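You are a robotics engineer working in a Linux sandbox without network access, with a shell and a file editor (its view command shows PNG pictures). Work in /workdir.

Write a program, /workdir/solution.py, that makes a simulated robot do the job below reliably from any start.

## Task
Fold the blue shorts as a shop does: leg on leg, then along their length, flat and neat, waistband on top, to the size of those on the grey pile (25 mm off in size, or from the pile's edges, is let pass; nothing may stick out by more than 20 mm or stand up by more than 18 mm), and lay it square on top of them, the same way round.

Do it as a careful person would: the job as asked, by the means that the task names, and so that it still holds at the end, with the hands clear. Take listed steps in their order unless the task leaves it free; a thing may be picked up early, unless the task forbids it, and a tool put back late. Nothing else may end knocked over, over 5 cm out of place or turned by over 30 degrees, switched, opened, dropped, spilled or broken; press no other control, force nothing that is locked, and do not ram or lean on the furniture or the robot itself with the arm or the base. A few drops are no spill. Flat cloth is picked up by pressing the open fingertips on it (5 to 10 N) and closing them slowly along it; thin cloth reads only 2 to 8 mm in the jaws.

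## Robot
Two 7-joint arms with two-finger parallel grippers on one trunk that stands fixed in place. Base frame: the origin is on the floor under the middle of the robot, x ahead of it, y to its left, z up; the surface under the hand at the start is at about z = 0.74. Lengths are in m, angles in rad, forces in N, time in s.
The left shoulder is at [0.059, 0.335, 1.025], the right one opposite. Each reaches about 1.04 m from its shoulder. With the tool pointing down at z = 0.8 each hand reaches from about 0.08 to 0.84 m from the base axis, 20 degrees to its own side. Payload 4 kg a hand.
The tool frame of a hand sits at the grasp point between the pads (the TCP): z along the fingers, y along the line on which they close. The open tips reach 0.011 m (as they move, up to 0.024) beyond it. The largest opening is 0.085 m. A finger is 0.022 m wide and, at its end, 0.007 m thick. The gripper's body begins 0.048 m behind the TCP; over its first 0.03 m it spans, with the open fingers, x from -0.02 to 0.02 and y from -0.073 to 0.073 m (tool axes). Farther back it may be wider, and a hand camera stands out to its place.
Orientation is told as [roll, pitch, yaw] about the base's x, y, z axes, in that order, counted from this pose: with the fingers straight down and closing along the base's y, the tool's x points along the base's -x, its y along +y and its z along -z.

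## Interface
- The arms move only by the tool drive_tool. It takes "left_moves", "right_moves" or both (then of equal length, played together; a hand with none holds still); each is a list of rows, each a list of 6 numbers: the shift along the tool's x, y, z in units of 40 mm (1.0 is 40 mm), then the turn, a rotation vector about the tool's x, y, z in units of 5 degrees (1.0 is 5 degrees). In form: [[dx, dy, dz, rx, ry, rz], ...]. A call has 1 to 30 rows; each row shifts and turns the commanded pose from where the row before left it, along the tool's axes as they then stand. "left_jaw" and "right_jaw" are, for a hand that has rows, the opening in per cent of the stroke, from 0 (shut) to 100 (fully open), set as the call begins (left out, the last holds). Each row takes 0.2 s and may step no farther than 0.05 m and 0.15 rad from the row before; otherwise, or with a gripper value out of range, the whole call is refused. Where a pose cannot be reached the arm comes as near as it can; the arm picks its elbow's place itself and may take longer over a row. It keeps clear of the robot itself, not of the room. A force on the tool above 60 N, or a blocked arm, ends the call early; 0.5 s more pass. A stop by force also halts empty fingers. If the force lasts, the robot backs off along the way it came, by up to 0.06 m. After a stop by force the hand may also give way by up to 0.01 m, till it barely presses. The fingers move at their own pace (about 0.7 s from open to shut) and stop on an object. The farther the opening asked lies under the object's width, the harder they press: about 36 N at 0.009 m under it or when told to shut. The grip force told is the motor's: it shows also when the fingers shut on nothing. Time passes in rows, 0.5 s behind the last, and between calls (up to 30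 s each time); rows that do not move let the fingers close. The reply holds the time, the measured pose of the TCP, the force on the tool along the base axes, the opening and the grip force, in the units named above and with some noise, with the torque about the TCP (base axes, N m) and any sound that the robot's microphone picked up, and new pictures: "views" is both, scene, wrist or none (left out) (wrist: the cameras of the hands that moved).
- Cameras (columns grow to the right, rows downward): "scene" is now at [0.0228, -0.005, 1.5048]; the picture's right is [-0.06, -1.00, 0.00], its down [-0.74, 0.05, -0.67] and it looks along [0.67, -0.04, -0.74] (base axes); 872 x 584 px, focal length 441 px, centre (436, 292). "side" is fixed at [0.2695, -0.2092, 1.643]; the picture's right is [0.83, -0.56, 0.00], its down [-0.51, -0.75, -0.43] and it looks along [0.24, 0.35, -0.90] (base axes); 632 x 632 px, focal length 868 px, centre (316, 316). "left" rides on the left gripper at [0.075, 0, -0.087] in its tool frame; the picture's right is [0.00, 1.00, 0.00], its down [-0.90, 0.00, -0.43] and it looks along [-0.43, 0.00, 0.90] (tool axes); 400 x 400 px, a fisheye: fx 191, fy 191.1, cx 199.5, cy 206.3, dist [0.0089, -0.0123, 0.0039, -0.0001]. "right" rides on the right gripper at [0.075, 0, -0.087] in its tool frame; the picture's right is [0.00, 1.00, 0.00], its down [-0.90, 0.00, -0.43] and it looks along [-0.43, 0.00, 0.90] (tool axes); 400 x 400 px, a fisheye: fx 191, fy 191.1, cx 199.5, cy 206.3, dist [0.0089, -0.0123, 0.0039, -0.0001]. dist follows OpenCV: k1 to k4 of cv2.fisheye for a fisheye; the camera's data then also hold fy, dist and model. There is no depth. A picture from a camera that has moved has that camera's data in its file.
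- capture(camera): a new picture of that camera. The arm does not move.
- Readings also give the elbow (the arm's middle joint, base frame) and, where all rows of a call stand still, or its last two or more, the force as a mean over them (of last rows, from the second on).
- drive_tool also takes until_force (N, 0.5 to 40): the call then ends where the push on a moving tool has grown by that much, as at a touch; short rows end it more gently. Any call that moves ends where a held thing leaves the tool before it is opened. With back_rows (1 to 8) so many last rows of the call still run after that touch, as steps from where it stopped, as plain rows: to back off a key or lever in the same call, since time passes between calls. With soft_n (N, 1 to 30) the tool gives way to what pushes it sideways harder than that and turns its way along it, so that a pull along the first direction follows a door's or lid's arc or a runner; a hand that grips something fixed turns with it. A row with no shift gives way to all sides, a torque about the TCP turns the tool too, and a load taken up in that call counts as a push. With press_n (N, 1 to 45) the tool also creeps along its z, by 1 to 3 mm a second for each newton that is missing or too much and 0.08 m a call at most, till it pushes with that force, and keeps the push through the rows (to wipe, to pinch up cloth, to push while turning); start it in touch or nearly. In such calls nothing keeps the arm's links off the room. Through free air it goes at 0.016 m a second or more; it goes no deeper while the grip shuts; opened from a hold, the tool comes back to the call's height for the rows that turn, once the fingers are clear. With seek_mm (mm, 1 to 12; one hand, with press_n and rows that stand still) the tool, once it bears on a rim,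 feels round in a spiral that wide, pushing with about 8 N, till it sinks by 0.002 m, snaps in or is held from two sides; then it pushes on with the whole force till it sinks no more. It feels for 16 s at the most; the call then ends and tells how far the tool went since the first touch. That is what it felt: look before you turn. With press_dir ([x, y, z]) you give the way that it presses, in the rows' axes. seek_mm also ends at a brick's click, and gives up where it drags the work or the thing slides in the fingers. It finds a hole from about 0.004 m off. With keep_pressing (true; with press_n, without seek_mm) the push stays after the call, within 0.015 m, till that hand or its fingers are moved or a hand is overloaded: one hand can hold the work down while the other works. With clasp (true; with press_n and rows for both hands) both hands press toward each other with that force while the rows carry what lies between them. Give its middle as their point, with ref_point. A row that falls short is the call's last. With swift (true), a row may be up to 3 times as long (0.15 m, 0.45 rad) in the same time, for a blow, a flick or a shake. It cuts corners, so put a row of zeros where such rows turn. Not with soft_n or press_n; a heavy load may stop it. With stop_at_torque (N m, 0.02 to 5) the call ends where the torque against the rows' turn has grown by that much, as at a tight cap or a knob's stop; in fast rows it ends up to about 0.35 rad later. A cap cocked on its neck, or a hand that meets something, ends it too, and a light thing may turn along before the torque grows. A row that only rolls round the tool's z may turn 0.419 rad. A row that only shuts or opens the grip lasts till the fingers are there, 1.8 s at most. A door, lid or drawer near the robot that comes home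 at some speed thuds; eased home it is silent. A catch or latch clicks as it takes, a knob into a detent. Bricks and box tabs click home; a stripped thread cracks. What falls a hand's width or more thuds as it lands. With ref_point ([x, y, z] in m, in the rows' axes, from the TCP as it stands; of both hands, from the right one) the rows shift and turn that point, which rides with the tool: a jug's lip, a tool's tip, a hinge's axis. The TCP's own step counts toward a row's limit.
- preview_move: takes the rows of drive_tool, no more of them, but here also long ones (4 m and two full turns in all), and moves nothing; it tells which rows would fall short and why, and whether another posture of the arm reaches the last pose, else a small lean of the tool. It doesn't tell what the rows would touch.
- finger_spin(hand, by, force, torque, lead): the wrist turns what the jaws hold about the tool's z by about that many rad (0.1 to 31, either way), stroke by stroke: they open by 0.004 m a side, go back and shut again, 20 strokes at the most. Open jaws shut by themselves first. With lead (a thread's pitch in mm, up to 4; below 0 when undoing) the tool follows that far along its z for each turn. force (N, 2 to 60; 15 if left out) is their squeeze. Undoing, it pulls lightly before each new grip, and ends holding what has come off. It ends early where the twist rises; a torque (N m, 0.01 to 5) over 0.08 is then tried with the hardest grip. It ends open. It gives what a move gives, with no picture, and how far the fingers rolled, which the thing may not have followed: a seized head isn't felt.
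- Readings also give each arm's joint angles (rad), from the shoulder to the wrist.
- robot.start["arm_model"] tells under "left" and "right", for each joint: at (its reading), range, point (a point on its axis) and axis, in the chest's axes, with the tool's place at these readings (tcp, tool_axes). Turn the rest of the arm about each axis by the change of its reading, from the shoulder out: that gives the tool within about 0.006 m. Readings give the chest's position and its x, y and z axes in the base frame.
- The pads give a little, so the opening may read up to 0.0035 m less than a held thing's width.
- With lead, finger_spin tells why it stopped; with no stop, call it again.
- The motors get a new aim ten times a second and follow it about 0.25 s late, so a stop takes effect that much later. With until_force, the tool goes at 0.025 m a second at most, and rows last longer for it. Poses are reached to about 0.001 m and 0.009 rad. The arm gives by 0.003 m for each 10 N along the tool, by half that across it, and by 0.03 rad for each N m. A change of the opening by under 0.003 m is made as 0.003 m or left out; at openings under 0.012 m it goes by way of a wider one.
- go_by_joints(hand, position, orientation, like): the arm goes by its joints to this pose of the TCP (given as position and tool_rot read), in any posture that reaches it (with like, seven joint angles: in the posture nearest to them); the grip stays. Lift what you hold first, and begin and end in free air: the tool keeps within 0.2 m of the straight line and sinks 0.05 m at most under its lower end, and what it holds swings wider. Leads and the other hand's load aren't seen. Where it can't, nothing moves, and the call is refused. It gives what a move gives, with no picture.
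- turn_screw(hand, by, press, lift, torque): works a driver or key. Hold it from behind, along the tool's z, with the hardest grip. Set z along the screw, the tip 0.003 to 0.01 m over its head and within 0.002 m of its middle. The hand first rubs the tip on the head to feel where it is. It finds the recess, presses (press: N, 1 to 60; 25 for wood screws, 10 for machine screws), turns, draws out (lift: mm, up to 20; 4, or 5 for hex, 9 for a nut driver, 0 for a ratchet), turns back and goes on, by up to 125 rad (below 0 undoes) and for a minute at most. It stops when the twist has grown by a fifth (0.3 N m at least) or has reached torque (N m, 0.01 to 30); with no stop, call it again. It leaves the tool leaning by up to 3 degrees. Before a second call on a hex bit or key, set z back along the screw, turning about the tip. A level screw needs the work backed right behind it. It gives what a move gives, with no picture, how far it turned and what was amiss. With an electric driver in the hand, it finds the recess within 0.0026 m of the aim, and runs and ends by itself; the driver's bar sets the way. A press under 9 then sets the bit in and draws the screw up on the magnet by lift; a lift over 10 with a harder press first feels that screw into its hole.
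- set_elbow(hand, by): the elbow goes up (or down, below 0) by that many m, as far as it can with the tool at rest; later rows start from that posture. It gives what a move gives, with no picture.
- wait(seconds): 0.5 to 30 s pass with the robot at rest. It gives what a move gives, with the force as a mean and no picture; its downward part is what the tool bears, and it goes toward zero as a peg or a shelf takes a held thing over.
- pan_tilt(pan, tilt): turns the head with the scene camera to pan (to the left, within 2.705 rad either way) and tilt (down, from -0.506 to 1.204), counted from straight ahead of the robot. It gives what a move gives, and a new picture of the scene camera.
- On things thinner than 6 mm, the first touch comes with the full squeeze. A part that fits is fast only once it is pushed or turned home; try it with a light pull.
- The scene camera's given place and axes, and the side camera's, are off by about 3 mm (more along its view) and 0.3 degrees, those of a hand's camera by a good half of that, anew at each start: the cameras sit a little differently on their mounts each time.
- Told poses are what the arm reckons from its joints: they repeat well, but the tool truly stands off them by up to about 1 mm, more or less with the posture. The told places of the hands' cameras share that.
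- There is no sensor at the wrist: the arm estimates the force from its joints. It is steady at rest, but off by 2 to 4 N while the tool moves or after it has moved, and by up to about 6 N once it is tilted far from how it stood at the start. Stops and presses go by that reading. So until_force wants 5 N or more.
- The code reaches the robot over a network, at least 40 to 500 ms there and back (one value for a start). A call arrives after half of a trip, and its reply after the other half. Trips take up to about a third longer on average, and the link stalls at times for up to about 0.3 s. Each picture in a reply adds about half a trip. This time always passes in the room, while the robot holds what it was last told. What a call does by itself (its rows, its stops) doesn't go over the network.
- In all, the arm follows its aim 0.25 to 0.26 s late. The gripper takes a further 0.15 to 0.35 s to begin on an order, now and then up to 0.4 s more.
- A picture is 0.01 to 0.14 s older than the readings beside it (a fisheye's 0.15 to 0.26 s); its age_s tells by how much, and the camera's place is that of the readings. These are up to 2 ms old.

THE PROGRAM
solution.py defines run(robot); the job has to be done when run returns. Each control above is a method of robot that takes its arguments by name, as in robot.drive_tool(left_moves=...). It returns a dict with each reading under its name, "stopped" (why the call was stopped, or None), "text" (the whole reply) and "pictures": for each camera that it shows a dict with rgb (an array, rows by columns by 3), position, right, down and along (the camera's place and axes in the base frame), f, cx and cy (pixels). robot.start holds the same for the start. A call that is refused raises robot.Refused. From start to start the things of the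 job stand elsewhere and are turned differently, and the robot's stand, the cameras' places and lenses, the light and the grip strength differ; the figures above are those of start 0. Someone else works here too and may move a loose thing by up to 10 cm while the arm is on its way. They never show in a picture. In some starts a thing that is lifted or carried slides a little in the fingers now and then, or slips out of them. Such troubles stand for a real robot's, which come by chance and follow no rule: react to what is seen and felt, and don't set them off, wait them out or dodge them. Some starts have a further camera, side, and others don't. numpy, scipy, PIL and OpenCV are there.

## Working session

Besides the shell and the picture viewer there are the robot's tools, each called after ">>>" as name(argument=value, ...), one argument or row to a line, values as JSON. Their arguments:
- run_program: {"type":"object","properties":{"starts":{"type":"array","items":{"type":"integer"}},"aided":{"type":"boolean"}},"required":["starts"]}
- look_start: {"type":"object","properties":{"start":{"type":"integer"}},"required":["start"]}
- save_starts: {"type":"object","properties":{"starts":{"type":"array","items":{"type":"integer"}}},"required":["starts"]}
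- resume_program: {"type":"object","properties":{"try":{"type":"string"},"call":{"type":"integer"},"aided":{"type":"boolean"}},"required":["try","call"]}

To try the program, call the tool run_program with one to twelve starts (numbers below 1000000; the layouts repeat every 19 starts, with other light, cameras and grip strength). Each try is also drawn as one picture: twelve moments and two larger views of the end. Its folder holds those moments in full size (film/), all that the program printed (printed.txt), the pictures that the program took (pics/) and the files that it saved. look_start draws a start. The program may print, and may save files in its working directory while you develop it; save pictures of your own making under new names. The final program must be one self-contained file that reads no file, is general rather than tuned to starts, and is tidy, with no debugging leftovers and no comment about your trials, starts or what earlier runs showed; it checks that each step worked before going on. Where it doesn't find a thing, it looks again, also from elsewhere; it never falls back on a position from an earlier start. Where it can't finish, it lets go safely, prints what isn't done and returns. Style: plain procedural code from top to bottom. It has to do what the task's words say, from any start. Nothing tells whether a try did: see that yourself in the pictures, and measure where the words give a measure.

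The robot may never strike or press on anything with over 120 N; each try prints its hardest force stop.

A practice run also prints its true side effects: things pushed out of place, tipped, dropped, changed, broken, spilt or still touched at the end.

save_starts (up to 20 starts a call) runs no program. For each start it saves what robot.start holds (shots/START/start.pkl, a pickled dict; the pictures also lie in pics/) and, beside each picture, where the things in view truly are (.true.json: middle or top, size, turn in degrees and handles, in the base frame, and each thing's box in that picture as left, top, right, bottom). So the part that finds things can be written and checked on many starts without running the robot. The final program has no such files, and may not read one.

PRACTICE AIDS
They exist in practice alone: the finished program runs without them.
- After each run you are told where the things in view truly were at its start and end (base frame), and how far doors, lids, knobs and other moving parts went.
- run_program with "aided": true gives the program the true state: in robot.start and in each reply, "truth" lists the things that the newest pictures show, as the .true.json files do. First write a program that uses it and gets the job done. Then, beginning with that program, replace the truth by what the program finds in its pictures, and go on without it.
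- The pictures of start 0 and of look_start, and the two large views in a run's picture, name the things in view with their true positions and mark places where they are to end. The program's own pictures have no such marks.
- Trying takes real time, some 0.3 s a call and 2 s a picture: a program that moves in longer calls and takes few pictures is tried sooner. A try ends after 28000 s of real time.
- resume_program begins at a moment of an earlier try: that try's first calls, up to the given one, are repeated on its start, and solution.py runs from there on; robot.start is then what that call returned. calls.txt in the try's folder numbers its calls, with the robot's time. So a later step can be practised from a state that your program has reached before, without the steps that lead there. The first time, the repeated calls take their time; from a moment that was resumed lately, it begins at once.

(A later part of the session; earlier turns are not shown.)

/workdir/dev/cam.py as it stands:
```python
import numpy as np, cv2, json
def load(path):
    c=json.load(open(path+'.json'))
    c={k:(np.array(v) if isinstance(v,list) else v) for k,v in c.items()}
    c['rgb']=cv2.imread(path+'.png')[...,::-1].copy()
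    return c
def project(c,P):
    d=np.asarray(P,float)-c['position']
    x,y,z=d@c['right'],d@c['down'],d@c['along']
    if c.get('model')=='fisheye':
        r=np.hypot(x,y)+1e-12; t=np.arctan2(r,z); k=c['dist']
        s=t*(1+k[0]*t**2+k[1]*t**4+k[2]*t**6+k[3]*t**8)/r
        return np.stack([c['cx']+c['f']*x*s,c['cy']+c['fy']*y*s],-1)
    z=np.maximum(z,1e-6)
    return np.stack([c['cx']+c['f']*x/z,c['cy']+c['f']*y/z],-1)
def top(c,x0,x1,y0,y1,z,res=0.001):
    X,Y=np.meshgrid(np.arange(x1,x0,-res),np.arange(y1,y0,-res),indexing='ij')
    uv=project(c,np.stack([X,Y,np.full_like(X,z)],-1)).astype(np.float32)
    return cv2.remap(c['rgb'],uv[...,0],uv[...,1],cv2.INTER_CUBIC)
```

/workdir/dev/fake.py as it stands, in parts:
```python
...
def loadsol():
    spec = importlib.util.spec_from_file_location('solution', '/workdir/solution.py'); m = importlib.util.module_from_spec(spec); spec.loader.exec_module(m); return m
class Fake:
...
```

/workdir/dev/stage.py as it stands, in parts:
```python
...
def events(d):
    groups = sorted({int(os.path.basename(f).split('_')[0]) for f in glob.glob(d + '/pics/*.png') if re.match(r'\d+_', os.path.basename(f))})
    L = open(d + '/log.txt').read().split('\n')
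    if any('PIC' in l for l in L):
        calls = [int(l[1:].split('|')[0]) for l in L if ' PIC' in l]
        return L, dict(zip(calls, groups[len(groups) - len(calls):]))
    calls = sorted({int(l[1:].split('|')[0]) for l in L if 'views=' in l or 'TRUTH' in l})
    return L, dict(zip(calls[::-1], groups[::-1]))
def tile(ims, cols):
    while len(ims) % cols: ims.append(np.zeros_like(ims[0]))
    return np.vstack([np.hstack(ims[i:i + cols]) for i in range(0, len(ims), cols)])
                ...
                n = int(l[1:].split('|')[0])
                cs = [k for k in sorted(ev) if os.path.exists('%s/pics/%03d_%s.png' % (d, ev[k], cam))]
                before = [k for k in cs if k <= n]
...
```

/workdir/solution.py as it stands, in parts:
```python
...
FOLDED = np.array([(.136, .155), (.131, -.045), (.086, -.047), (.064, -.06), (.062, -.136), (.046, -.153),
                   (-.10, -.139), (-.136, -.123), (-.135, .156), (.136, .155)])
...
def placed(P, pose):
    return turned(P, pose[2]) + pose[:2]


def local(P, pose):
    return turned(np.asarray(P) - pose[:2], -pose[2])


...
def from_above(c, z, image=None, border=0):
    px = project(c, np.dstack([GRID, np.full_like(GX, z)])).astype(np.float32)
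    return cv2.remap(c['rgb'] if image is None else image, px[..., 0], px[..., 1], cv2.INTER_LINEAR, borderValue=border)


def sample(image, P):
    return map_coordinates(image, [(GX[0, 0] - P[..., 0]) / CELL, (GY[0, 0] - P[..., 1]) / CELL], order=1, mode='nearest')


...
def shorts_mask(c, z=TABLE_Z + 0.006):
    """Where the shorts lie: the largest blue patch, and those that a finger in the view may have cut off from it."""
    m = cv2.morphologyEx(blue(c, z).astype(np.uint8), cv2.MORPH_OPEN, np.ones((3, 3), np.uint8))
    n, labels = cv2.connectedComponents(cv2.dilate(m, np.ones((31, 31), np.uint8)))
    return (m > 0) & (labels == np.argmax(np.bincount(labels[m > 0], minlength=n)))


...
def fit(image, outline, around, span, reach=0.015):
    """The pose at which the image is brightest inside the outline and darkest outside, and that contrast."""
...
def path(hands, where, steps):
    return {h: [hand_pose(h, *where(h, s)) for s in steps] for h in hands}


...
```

View /workdir/dev/v.png

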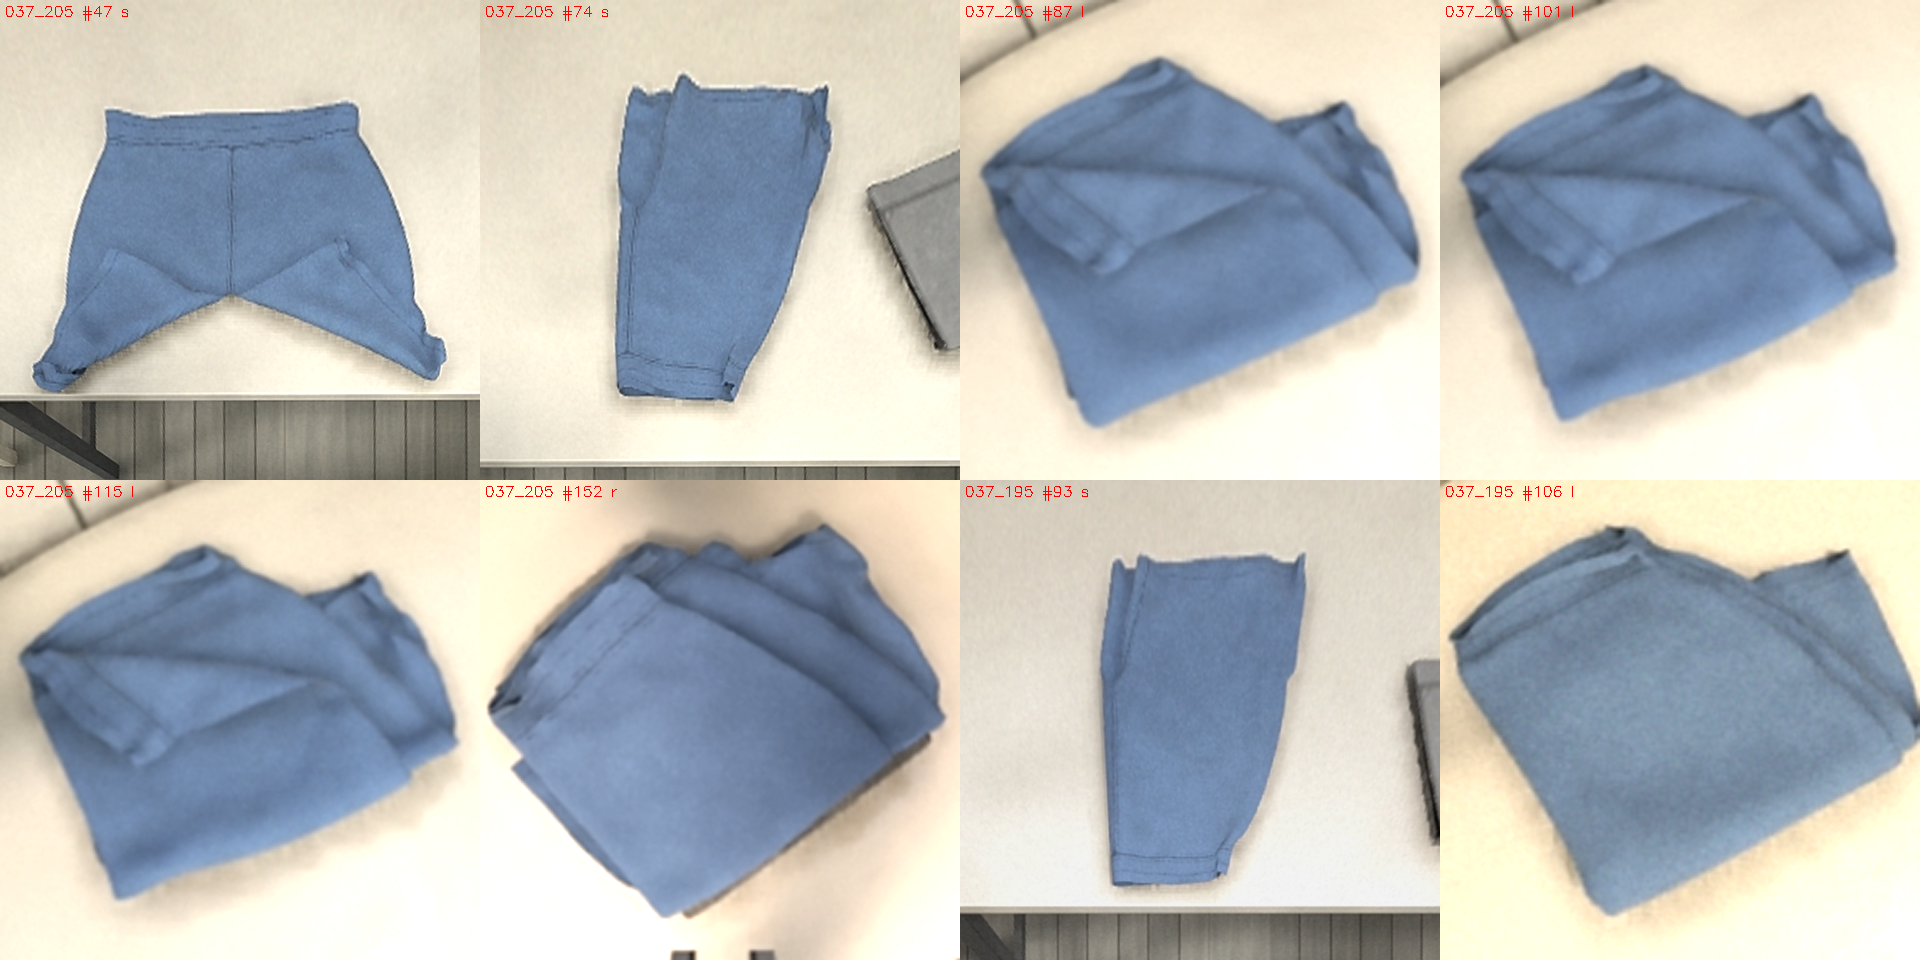

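```bash
cd /workdir; cat > /tmp/w.py <<'E'
import glob,re,ast
for d in sorted(glob.glob('runs/03[2-7]_start*')):
    try: L=open(d+'/log.txt').read().split('\n')
    except: continue
    for i,l in enumerate(L):
        if '] edge ' in l:
            w=re.findall(r"\], ([0-9.]+), \[",L[i-1])
            kind='band' if 'edge 0.0 ' in l else 'spine'
            nxt=next((x for x in L[i:] if 'FOLDED' in x or 'RESULT' in x or 'LOST' in x),'')
            w2=next((re.findall(r"\], ([0-9.]+), \[",x) for x in L[i+1:] if 'drive' in x),'')
            prev=next((x for x in L[i::-1] if 'HALF' in x),'')
            if kind=='band': print(d[5:],kind,w,w2,prev.split(']')[2][:12] if prev else '',nxt.split('] ',1)[1][:80] if nxt else '')
E
python3 /tmp/w.py; sed -n '/^\[75|/,/^\[86|/p' runs/037_start205/log.txt | grep drive | cut -c1-300
```

```text
032_start77 band ['0.0067', '0.0077'] ['0.006', '0.0065']  0.99 0.11 [ LOST fold_length Lost('let go on purpose')
032_start77 band ['0.0067', '0.0079'] ['0.006', '0.0065']  0.992 0.112 FOLDED [0.811, -0.069, -0.064] 0.813 0.069 [0.271, 0.302]
032_start79 band ['0.0084', '0.0068'] ['0.0073', '0.0059']  0.914 0.119 FOLDED [0.82, -0.135, 0.036] 0.835 0.07 [0.27, 0.312]
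032_start79 band ['0.0073', '0.0077'] ['0.0064', '0.0064']  0.84 0.12 [ FOLDED [0.808, -0.145, -0.026] 0.85 0.072 [0.271, 0.315]
032_start81 band ['0.0081', '0.0081'] ['0.0073', '0.0067']  0.962 0.116 FOLDED [0.853, -0.057, 0.036] 0.824 0.07 [0.277, 0.31]
032_start81 band ['0.0081', '0.0076'] ['0.0073', '0.0067']  0.985 0.112 FOLDED [0.858, -0.064, 0.004] 0.795 0.069 [0.272, 0.32]
032_start84 band ['0.0068', '0.0112'] ['0.006', '0.0112']  0.967 0.114 FOLDED [0.826, -0.014, -0.023] 0.891 0.069 [0.27, 0.307]
032_start87 band ['0.0072', '0.014'] ['0.0068', '0.0108']  0.985 0.112 FOLDED [0.827, -0.083, -0.146] 0.914 0.069 [0.266, 0.304]
032_start91 band ['0.0112', '0.0077'] ['0.0105', '0.0066']  0.981 0.111 LOST fold_length Lost('let go on purpose')
033_start100 band ['0.0064', '0.0077'] ['0.0035', '0.0067']  0.922 0.117 FOLDED [0.821, -0.086, -0.019] 0.878 0.07 [0.273, 0.307]
033_start101 band ['0.0076', '0.0068'] ['0.0072', '0.0064']  0.987 0.11  FOLDED [0.835, -0.07, 0.006] 0.78 0.068 [0.275, 0.304]
033_start103 band ['0.0076', '0.0071'] ['0.0069', '0.0064']  0.968 0.114 FOLDED [0.824, 0.017, 0.04] 0.805 0.07 [0.275, 0.308]
033_start104 band ['0.0084', '0.0056'] ['0.006', '0.0053']  0.847 0.118 FOLDED [0.801, 0.146, -0.101] 0.897 0.072 [0.275, 0.306]
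033_start105 band ['0.0079', '0.0083'] ['0.0069', '0.0076']  0.93 0.118  FOLDED [0.935, -0.016, -0.061] 0.781 0.069 [0.271, 0.308]
033_start107 band ['0.008', '0.0075'] ['0.0073', '0.0067']  0.969 0.11  FOLDED [0.842, -0.083, -0.003] 0.817 0.07 [0.276, 0.306]
033_start108 band ['0.0072', '0.008'] ['0.0064', '0.0064']  0.839 0.114 FOLDED [0.833, 0.183, 0.049] 0.797 0.07 [0.272, 0.311]
033_start110 band ['0.0067', '0.0099'] ['0.0064', '0.0091']  0.992 0.112 FOLDED [0.818, -0.051, 0.003] 0.89 0.071 [0.276, 0.306]
033_start112 band ['0.0072', '0.0096'] ['0.0067', '0.0041']  0.81 0.123  FOLDED [0.791, 0.159, 0.013] 0.817 0.072 [0.27, 0.321]
033_start96 band ['0.0064', '0.008'] ['0.0052', '0.0071']  0.971 0.113 FOLDED [0.827, -0.056, -0.022] 0.834 0.069 [0.273, 0.303]
033_start99 band ['0.0067', '0.0084'] ['0.0053', '0.0071']  0.957 0.112 FOLDED [0.828, -0.078, -0.042] 0.824 0.071 [0.276, 0.311]
034_start117 band ['0.0079', '0.0068'] ['0.0073', '0.0048']  0.972 0.114 FOLDED [0.819, -0.152, -0.081] 0.841 0.07 [0.272, 0.31]
034_start123 band ['0.0078', '0.0067'] ['0.0067', '0.0063']  0.897 0.109 FOLDED [0.833, 0.033, 0.013] 0.701 0.068 [0.287, 0.291]
034_start124 band ['0.0072', '0.0084'] ['0.0067', '0.0072']  0.894 0.115 FOLDED [0.957, -0.075, -0.308] 0.706 0.073 [0.3, 0.312]
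034_start125 band ['0.01', '0.01'] ['0.01', '0.0096']  0.974 0.114 FOLDED [0.822, -0.058, 0.006] 0.843 0.07 [0.269, 0.311]
034_start127 band ['0.0096', '0.0091'] ['0.0068', '0.0091']  0.983 0.116 FOLDED [0.814, 0.033, -0.041] 0.885 0.069 [0.269, 0.305]
034_start128 band ['0.006', '0.0077'] ['0.0053', '0.0065']  0.739 0.123 FOLDED [0.863, -0.035, -0.058] 0.865 0.071 [0.273, 0.308]
034_start131 band ['0.0088', '0.0107'] ['0.008', '0.0092']  0.982 0.11  FOLDED [0.818, 0.054, 0.054] 0.795 0.07 [0.282, 0.304]
034_start133 band ['0.0061', '0.008'] ['0.0048', '0.0072']  0.953 0.108 FOLDED [0.81, -0.076, -0.063] 0.862 0.067 [0.268, 0.29]
034_start150 band ['0.0079', '0.0072'] ['0.0072', '0.006']  0.988 0.112 FOLDED [0.826, 0.038, 0.003] 0.761 0.071 [0.284, 0.316]
036_start152 band ['0.0095', '0.0077'] ['0.0083', '0.0065']  0.886 0.116 FOLDED [0.76, -0.06, 0.031] 0.835 0.068 [0.256, 0.303]
036_start155 band ['0.0081', '0.0084'] ['0.0045', '0.0081']  0.927 0.114 FOLDED [0.821, -0.174, -0.116] 0.945 0.072 [0.271, 0.312]
036_start158 band ['0.0083', '0.0081'] ['0.0047', '0.0068']  0.87 0.115  FOLDED [0.746, -0.1, 0.005] 0.755 0.068 [0.273, 0.284]
036_start161 band ['0.0073', '0.0106'] ['0.005', '0.0106']  0.864 0.118 FOLDED [0.82, 0.018, -0.081] 0.853 0.069 [0.268, 0.304]
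036_start162 band ['0.0065', '0.0127'] ['0.0043', '0.0067']  0.927 0.119 FOLDED [0.913, -0.043, 0.058] 0.909 0.069 [0.266, 0.302]
036_start165 band ['0.0088', '0.012'] ['0.008', '0.0104']  0.98 0.113  LOST fold_length Lost('stopped in row 7 (right hand): the arm was blocked; the c
036_start165 band ['0.008', '0.0109'] ['0.0072', '0.0099']  0.839 0.12  FOLDED [0.821, 0.025, 0.039] 0.798 0.07 [0.28, 0.304]
036_start166 band ['0.0097', '0.0087'] ['0.0097', '0.0076']  0.896 0.118 FOLDED [0.884, -0.039, -0.025] 0.851 0.071 [0.277, 0.3]
036_start169 band ['0.0064', '0.0068'] ['0.0056', '0.0044']  0.757 0.126 FOLDED [0.834, 0.013, -0.052] 0.762 0.075 [0.28, 0.322]
036_start181 band ['0.0081', '0.0081'] ['0.0072', '0.0064']  0.767 0.127 FOLDED [0.874, -0.019, 0.027] 0.822 0.072 [0.267, 0.32]
036_start185 band ['0.0072', '0.0108'] ['0.0068', '0.0051']  0.902 0.117 FOLDED [0.86, -0.016, -0.019] 0.899 0.069 [0.263, 0.307]
036_start200 band ['0.006', '0.0079'] ['0.0055', '0.0067']  0.949 0.113 FOLDED [0.909, -0.024, 0.033] 0.839 0.068 [0.27, 0.293]
037_start191 band ['0.0055', '0.0099'] ['0.0055', '0.0088']  0.977 0.115 FOLDED [0.824, -0.058, -0.003] 0.869 0.071 [0.272, 0.308]
037_start194 band ['0.0076', '0.012'] ['0.0067', '0.0088']  0.973 0.115 FOLDED [0.838, -0.063, -0.077] 0.844 0.072 [0.276, 0.314]
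037_start195 band ['0.0056', '0.0077'] ['0.0044', '0.0068']  0.853 0.119 FOLDED [0.832, -0.067, 0.057] 0.745 0.067 [0.272, 0.301]
037_start197 band ['0.0077', '0.0077'] ['0.0067', '0.0067']  0.951 0.117 FOLDED [0.835, -0.058, 0.035] 0.87 0.07 [0.275, 0.302]
037_start201 band ['0.0064', '0.0141'] ['0.0061', '0.0115']  0.972 0.113 FOLDED [0.841, -0.081, -0.088] 0.82 0.069 [0.272, 0.3]
037_start202 band ['0.0084', '0.0115'] ['0.0059', '0.0087']  0.955 0.11  FOLDED [0.826, -0.107, -0.181] 0.693 0.066 [0.28, 0.262]
037_start205 band ['0.0088', '0.0056'] ['0.0068', '0.0048']  0.855 0.119 FOLDED [0.837, -0.084, -0.036] 0.855 0.072 [0.272, 0.315]
037_start206 band ['0.0072', '0.0067'] ['0.0065', '0.006']  0.971 0.108 FOLDED [0.827, -0.085, -0.062] 0.778 0.069 [0.278, 0.314]
037_start208 band ['0.0072', '0.0084'] ['0.0056', '0.0076']  0.909 0.118 FOLDED [0.82, -0.081, -0.006] 0.845 0.074 [0.28, 0.317]
037_start219 band ['0.0075', '0.0092'] ['0.0073', '0.0075']  0.95 0.116  FOLDED [0.898, -0.032, 0.023] 0.872 0.069 [0.274, 0.305]
037_start238 band ['0.0072', '0.0079'] ['0.0059', '0.0068']  0.968 0.116 FOLDED [0.891, -0.002, 0.07] 0.764 0.07 [0.28, 0.319]
[75|155.8|1251]   drive 10 views=wrist left_ja=76 right_j=76 swift=True  ('l', [0.437, 0.059, 0.848, 0.053, -0.551, -1.607], [0.2, -0.5, -0.9], 0.0656, [-0.4, -1.2, 0.4]) ('r', [0.434, -0.094, 0.848, 0.072, 0.549, 1.574], [-0.5, -1.5, 0.9], 0.0648, [-0.6, -1.4, 0.2])
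[76|157.2|1257]   drive 3   ('l', [0.44, 0.059, 0.765, 0.053, -0.551, -1.607], [0.5, -0.5, 3.9], 0.066, [-0.3, -0.9, 0.3]) ('r', [0.43, -0.094, 0.765, 0.072, 0.549, 1.574], [0.4, -1.6, 4.4], 0.0653, [-0.5, -1.2, -0.0])
[77|158.2|1264]   drive 2 press_n=6  ('l', [0.443, 0.06, 0.763, 0.047, -0.55, -1.608], [0.6, 0.7, 6.2], 0.066, [-0.3, -0.9, 0.3]) ('r', [0.429, -0.094, 0.762, 0.064, 0.546, 1.578], [0.0, -2.4, 6.6], 0.0653, [-0.5, -1.2, -0.0])
[78|159.8|1278]   drive 3 press_n=6 left_ja=57 right_j=57  ('l', [0.443, 0.06, 0.766, 0.069, -0.554, -1.614], [-3.1, -0.3, 6.9], 0.0473, [-0.3, -0.8, 0.3]) ('r', [0.433, -0.095, 0.766, 0.087, 0.551, 1.575], [-2.4, -1.3, 6.6], 0.0473, [-0.5, -1.2, -0.0])
[79|161.5|1296]   drive 3 press_n=6 left_ja=38 right_j=38  ('l', [0.45, 0.061, 0.768, 0.109, -0.551, -1.618], [-2.8, -1.6, 5.1], 0.0313, [-0.2, -0.7, 0.3]) ('r', [0.44, -0.097, 0.767, 0.125, 0.552, 1.588], [-2.2, -1.8, 6.8], 0.032, [-0.5, -1.2, -0.1])
[80|163.3|1321]   drive 3 press_n=6 left_ja=19 right_j=19  ('l', [0.455, 0.062, 0.768, 0.183, -0.563, -1.652], [-1.2, -1.6, 5.0], 0.0136, [-0.0, -0.4, 0.3]) ('r', [0.445, -0.098, 0.768, 0.209, 0.548, 1.618], [-0.7, -1.5, 3.1], 0.0148, [-0.5, -1.2, -0.3])
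[81|165.0|1341]   drive 3 press_n=6 left_ja=0 right_j=0  ('l', [0.456, 0.062, 0.768, 0.304, -0.562, -1.686], [-0.9, -1.1, 3.9], 0.0088, [0.2, -0.1, 0.6]) ('r', [0.444, -0.097, 0.768, 0.313, 0.557, 1.657], [-1.1, -1.6, 3.8], 0.0056, [-0.5, -1.3, -0.4])
[82|171.2|1430]   drive 25   ('l', [0.886, 0.054, 0.79, 0.493, -0.533, -1.731], [1.1, -2.7, 0.6], 0.0068, [-0.1, -1.2, 1.3]) ('r', [0.892, -0.105, 0.79, 0.501, 0.568, 1.713], [-0.8, -2.2, 2.4], 0.0048, [-0.2, -1.4, 1.4])
[83|173.3|1455]   drive 1 left_ja=41 right_j=41  ('l', [0.886, 0.054, 0.79, 0.493, -0.533, -1.731], [1.2, -0.8, 0.9], 0.0348, [-0.1, -1.2, 1.3]) ('r', [0.892, -0.105, 0.79, 0.501, 0.568, 1.713], [-1.4, -3.8, 2.3], 0.0352, [-0.2, -1.4, 1.4])
[84|175.2|1475]   drive 6   ('l', [0.916, 0.073, 0.869, 0.607, -0.569, -1.731], [-0.5, -0.8, -0.6], 0.0348, [-0.1, -1.2, 1.4]) ('r', [0.922, -0.127, 0.868, 0.617, 0.597, 1.713], [-0.7, -4.0, 1.3], 0.0352, [-0.2, -1.5, 1.4])
[85|178.8|1480]   drive 11 swift=True  ('l', [0.38, 0.57, 1.08, 0.0, 0.0, 0.0], [0.0, -0.7, -1.0], 0.0348, [-1.3, -1.0, 0.4]) ('r', [0.38, -0.57, 1.08, 0.0, 0.0, 0.0], [-1.4, 1.1, -1.8], 0.0348, [-1.4, -1.2, 0.2])
```

```bash
cd /workdir; cat > /tmp/sm.py <<'E'
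import sys,glob,re,os; sys.path.insert(0,'dev')
import numpy as np, cv2
from stage import events, tile
from cam import load
import importlib.util
spec=importlib.util.spec_from_file_location('m','solution.py'); m=importlib.util.module_from_spec(spec); spec.loader.exec_module(m)
out=[]
for d in sorted(glob.glob('runs/03[2-7]_start*')):
    try: L,ev=events(d)
    except Exception: continue
    for i,l in enumerate(L):
        if '] FOLDED' in l:
            n=int(l[1:].split('|')[0])
            try: c=load('%s/pics/%03d_left'%(d,ev[n]))
            except Exception as e: continue
            pose=np.array(eval(l.split('FOLDED ')[1].split(']')[0]+']'))
            im=m.from_above(c,0.752).astype(np.float32)
            g=np.log(im.mean(2)+8)
            dog=cv2.GaussianBlur(g,(0,0),4)-cv2.GaussianBlur(g,(0,0),1)
            X,Y=np.meshgrid(np.arange(0.17,-0.17,-0.001),np.arange(0.18,-0.18,-0.001),indexing='ij')
            Q=m.placed(np.stack([X,Y],-1),pose)
            v=np.dstack([m.sample(im[...,k],Q) for k in range(3)]); D=m.sample(dog,Q)
            R=(X>-0.1)&(X<0.06)&(Y>0.0)&(Y<0.125)
            s=np.percentile(D[R],98)
            lanes=next((re.findall(r'float64\(([-0-9.e]+)\)',x)[2:] for x in L[i::-1] if 'edge 0.0' in x),[0,0])
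            v=np.ascontiguousarray(np.clip(v*165/np.median(v[...,2][R]),0,255).astype(np.uint8))
            v=cv2.resize(v,(216,204))
            cv2.putText(v,'%s %.3f %.3f'%(d[6:].replace('start',''),s,float(lanes[0])-float(lanes[1])),(2,12),0,0.42,(255,0,0),1)
            out.append((s,v))
out.sort(key=lambda t:-t[0])
print(np.round([s for s,_ in out],3))
cv2.imwrite('dev/v.png',tile([v for _,v in out],9)[...,::-1])
E
python3 /tmp/sm.py
```

```text
[0.273 0.086 0.078 0.076 0.073 0.051 0.05  0.045 0.045 0.045 0.043 0.042
 0.04  0.04  0.039 0.038 0.037 0.036 0.036 0.035 0.035 0.035 0.035 0.034
 0.033 0.029 0.029 0.029 0.028 0.028 0.028 0.027 0.026 0.026 0.026 0.026
 0.025 0.025 0.024 0.024 0.023 0.023 0.023 0.023 0.023 0.022 0.022 0.021
 0.021 0.02  0.02  0.02  0.018 0.018 0.016 0.016 0.016 0.016 0.015 0.015
 0.015]
```

View /workdir/dev/v.png

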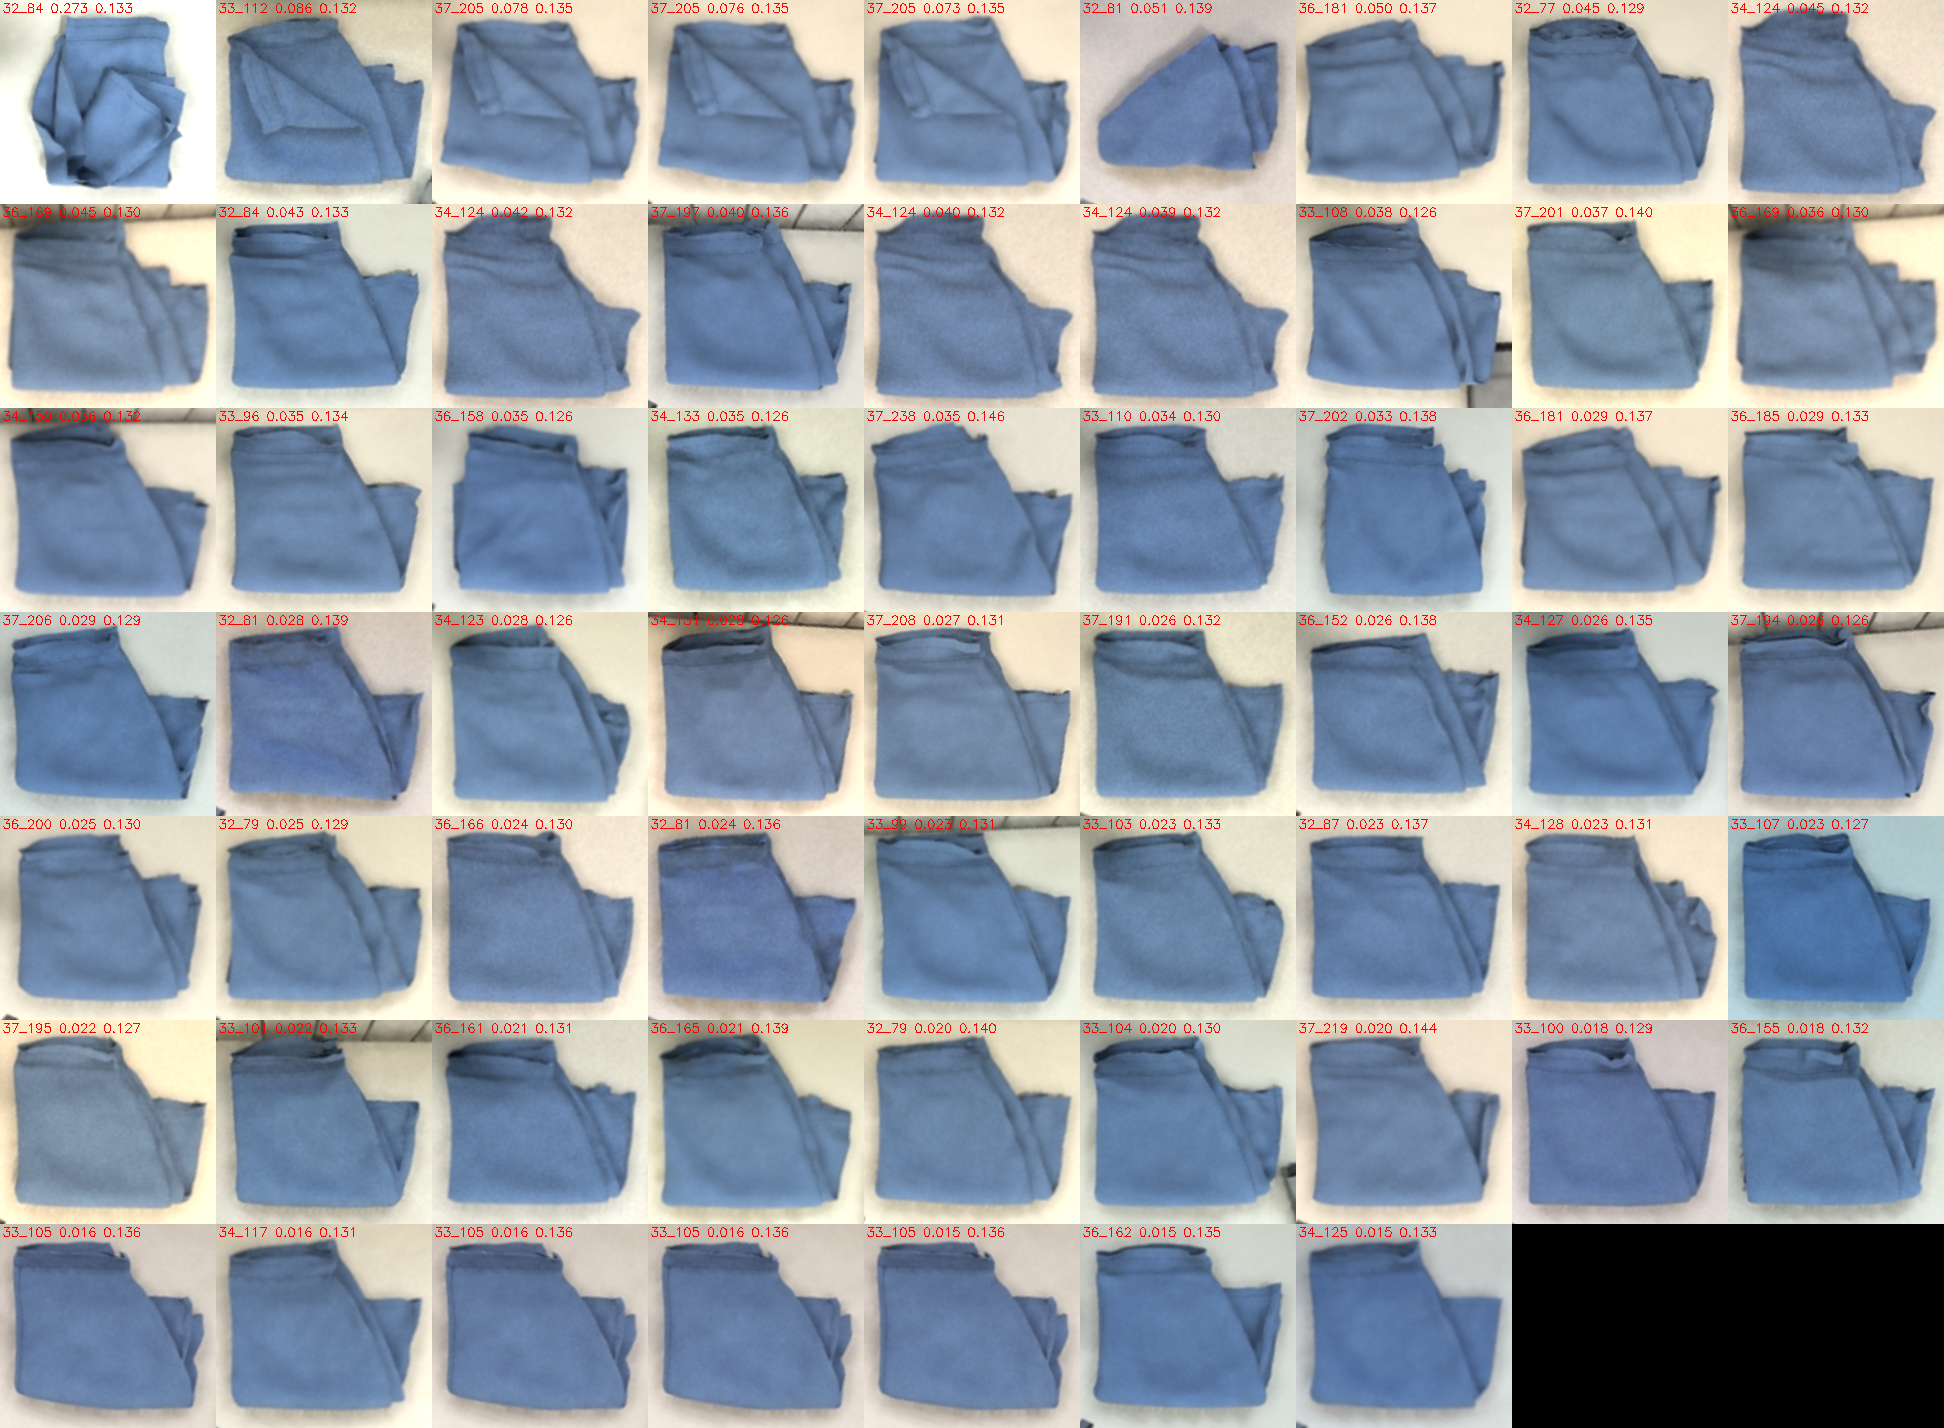

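```bash
cd /workdir; cat > /tmp/sm2.py <<'E'
import sys,glob,re,os; sys.path.insert(0,'dev')
import numpy as np, cv2
from stage import events, tile
from cam import load
import importlib.util
spec=importlib.util.spec_from_file_location('m','solution.py'); m=importlib.util.module_from_spec(spec); spec.loader.exec_module(m)
def creases(c,pose,z):
    grey = np.log(m.from_above(c, z).astype(np.float32).mean(2) + 8)
    dark = cv2.GaussianBlur(grey, (0, 0), 4) - cv2.GaussianBlur(grey, (0, 0), 1)
    top = (abs(m.local(m.GRID, pose) - [-0.02, 0.0625]) < [0.08, 0.0625]).all(2)
    return np.percentile(dark[top], 98)
out=[]
for d in sorted(glob.glob('runs/03[2-7]_start*')):
    try: L,ev=events(d)
    except Exception: continue
    for i,l in enumerate(L):
        for tag,cam,z in (('] RESULT','right',0.784),('] AFTER','right',0.784),('] FOLDED','left',0.752)):
          if tag in l:
            n=int(l[1:].split('|')[0])
            try: c=load('%s/pics/%03d_%s'%(d,ev[n],cam))
            except Exception as e: continue
            mask=m.shorts_mask(c,z); pose,con=m.fit(mask,m.FOLDED,0,35)
            s=creases(c,pose,z)
            if cam=='left': out.append((s,None)); continue
            im=m.from_above(c,z).astype(np.float32)
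            X,Y=np.meshgrid(np.arange(0.17,-0.17,-0.001),np.arange(0.18,-0.18,-0.001),indexing='ij')
            Q=m.placed(np.stack([X,Y],-1),pose)
            v=np.dstack([m.sample(im[...,k],Q) for k in range(3)])
            R=(X>-0.1)&(X<0.06)&(Y>0.0)&(Y<0.125)
            v=np.ascontiguousarray(np.clip(v*165/np.median(v[...,2][R]),0,255).astype(np.uint8))
            v=cv2.resize(v,(216,204))
            cv2.putText(v,'%s %s %.3f %.2f'%(d[6:].replace('start',''),tag[2],s,con.mean()),(2,12),0,0.42,(255,0,0),1)
            out.append((s,v))
out.sort(key=lambda t:-t[0])
print(np.round([s for s,v in out if v is None],3)); print(np.round([s for s,v in out if v is not None],3))
cv2.imwrite('dev/v.png',tile([v for _,v in out if v is not None],9)[...,::-1])
E
python3 /tmp/sm2.py
```

```text
[0.181 0.09  0.08  0.08  0.075 0.063 0.053 0.046 0.044 0.042 0.041 0.041
 0.039 0.038 0.037 0.037 0.037 0.036 0.036 0.035 0.034 0.034 0.034 0.031
 0.03  0.029 0.029 0.029 0.028 0.027 0.027 0.027 0.027 0.026 0.026 0.025
 0.025 0.025 0.024 0.024 0.024 0.024 0.023 0.023 0.022 0.022 0.022 0.021
 0.021 0.02  0.02  0.02  0.019 0.019 0.017 0.017 0.017 0.017 0.016 0.016
 0.015]
[0.051 0.032 0.03  0.03  0.03  0.029 0.028 0.026 0.026 0.024 0.024 0.024
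 0.024 0.023 0.023 0.023 0.023 0.023 0.023 0.023 0.022 0.022 0.022 0.022
 0.022 0.022 0.022 0.022 0.021 0.021 0.021 0.021 0.021 0.02  0.02  0.02
 0.02  0.02  0.019 0.019 0.018 0.018 0.018 0.018 0.018 0.018 0.018 0.017
 0.016 0.016 0.016 0.015]
```

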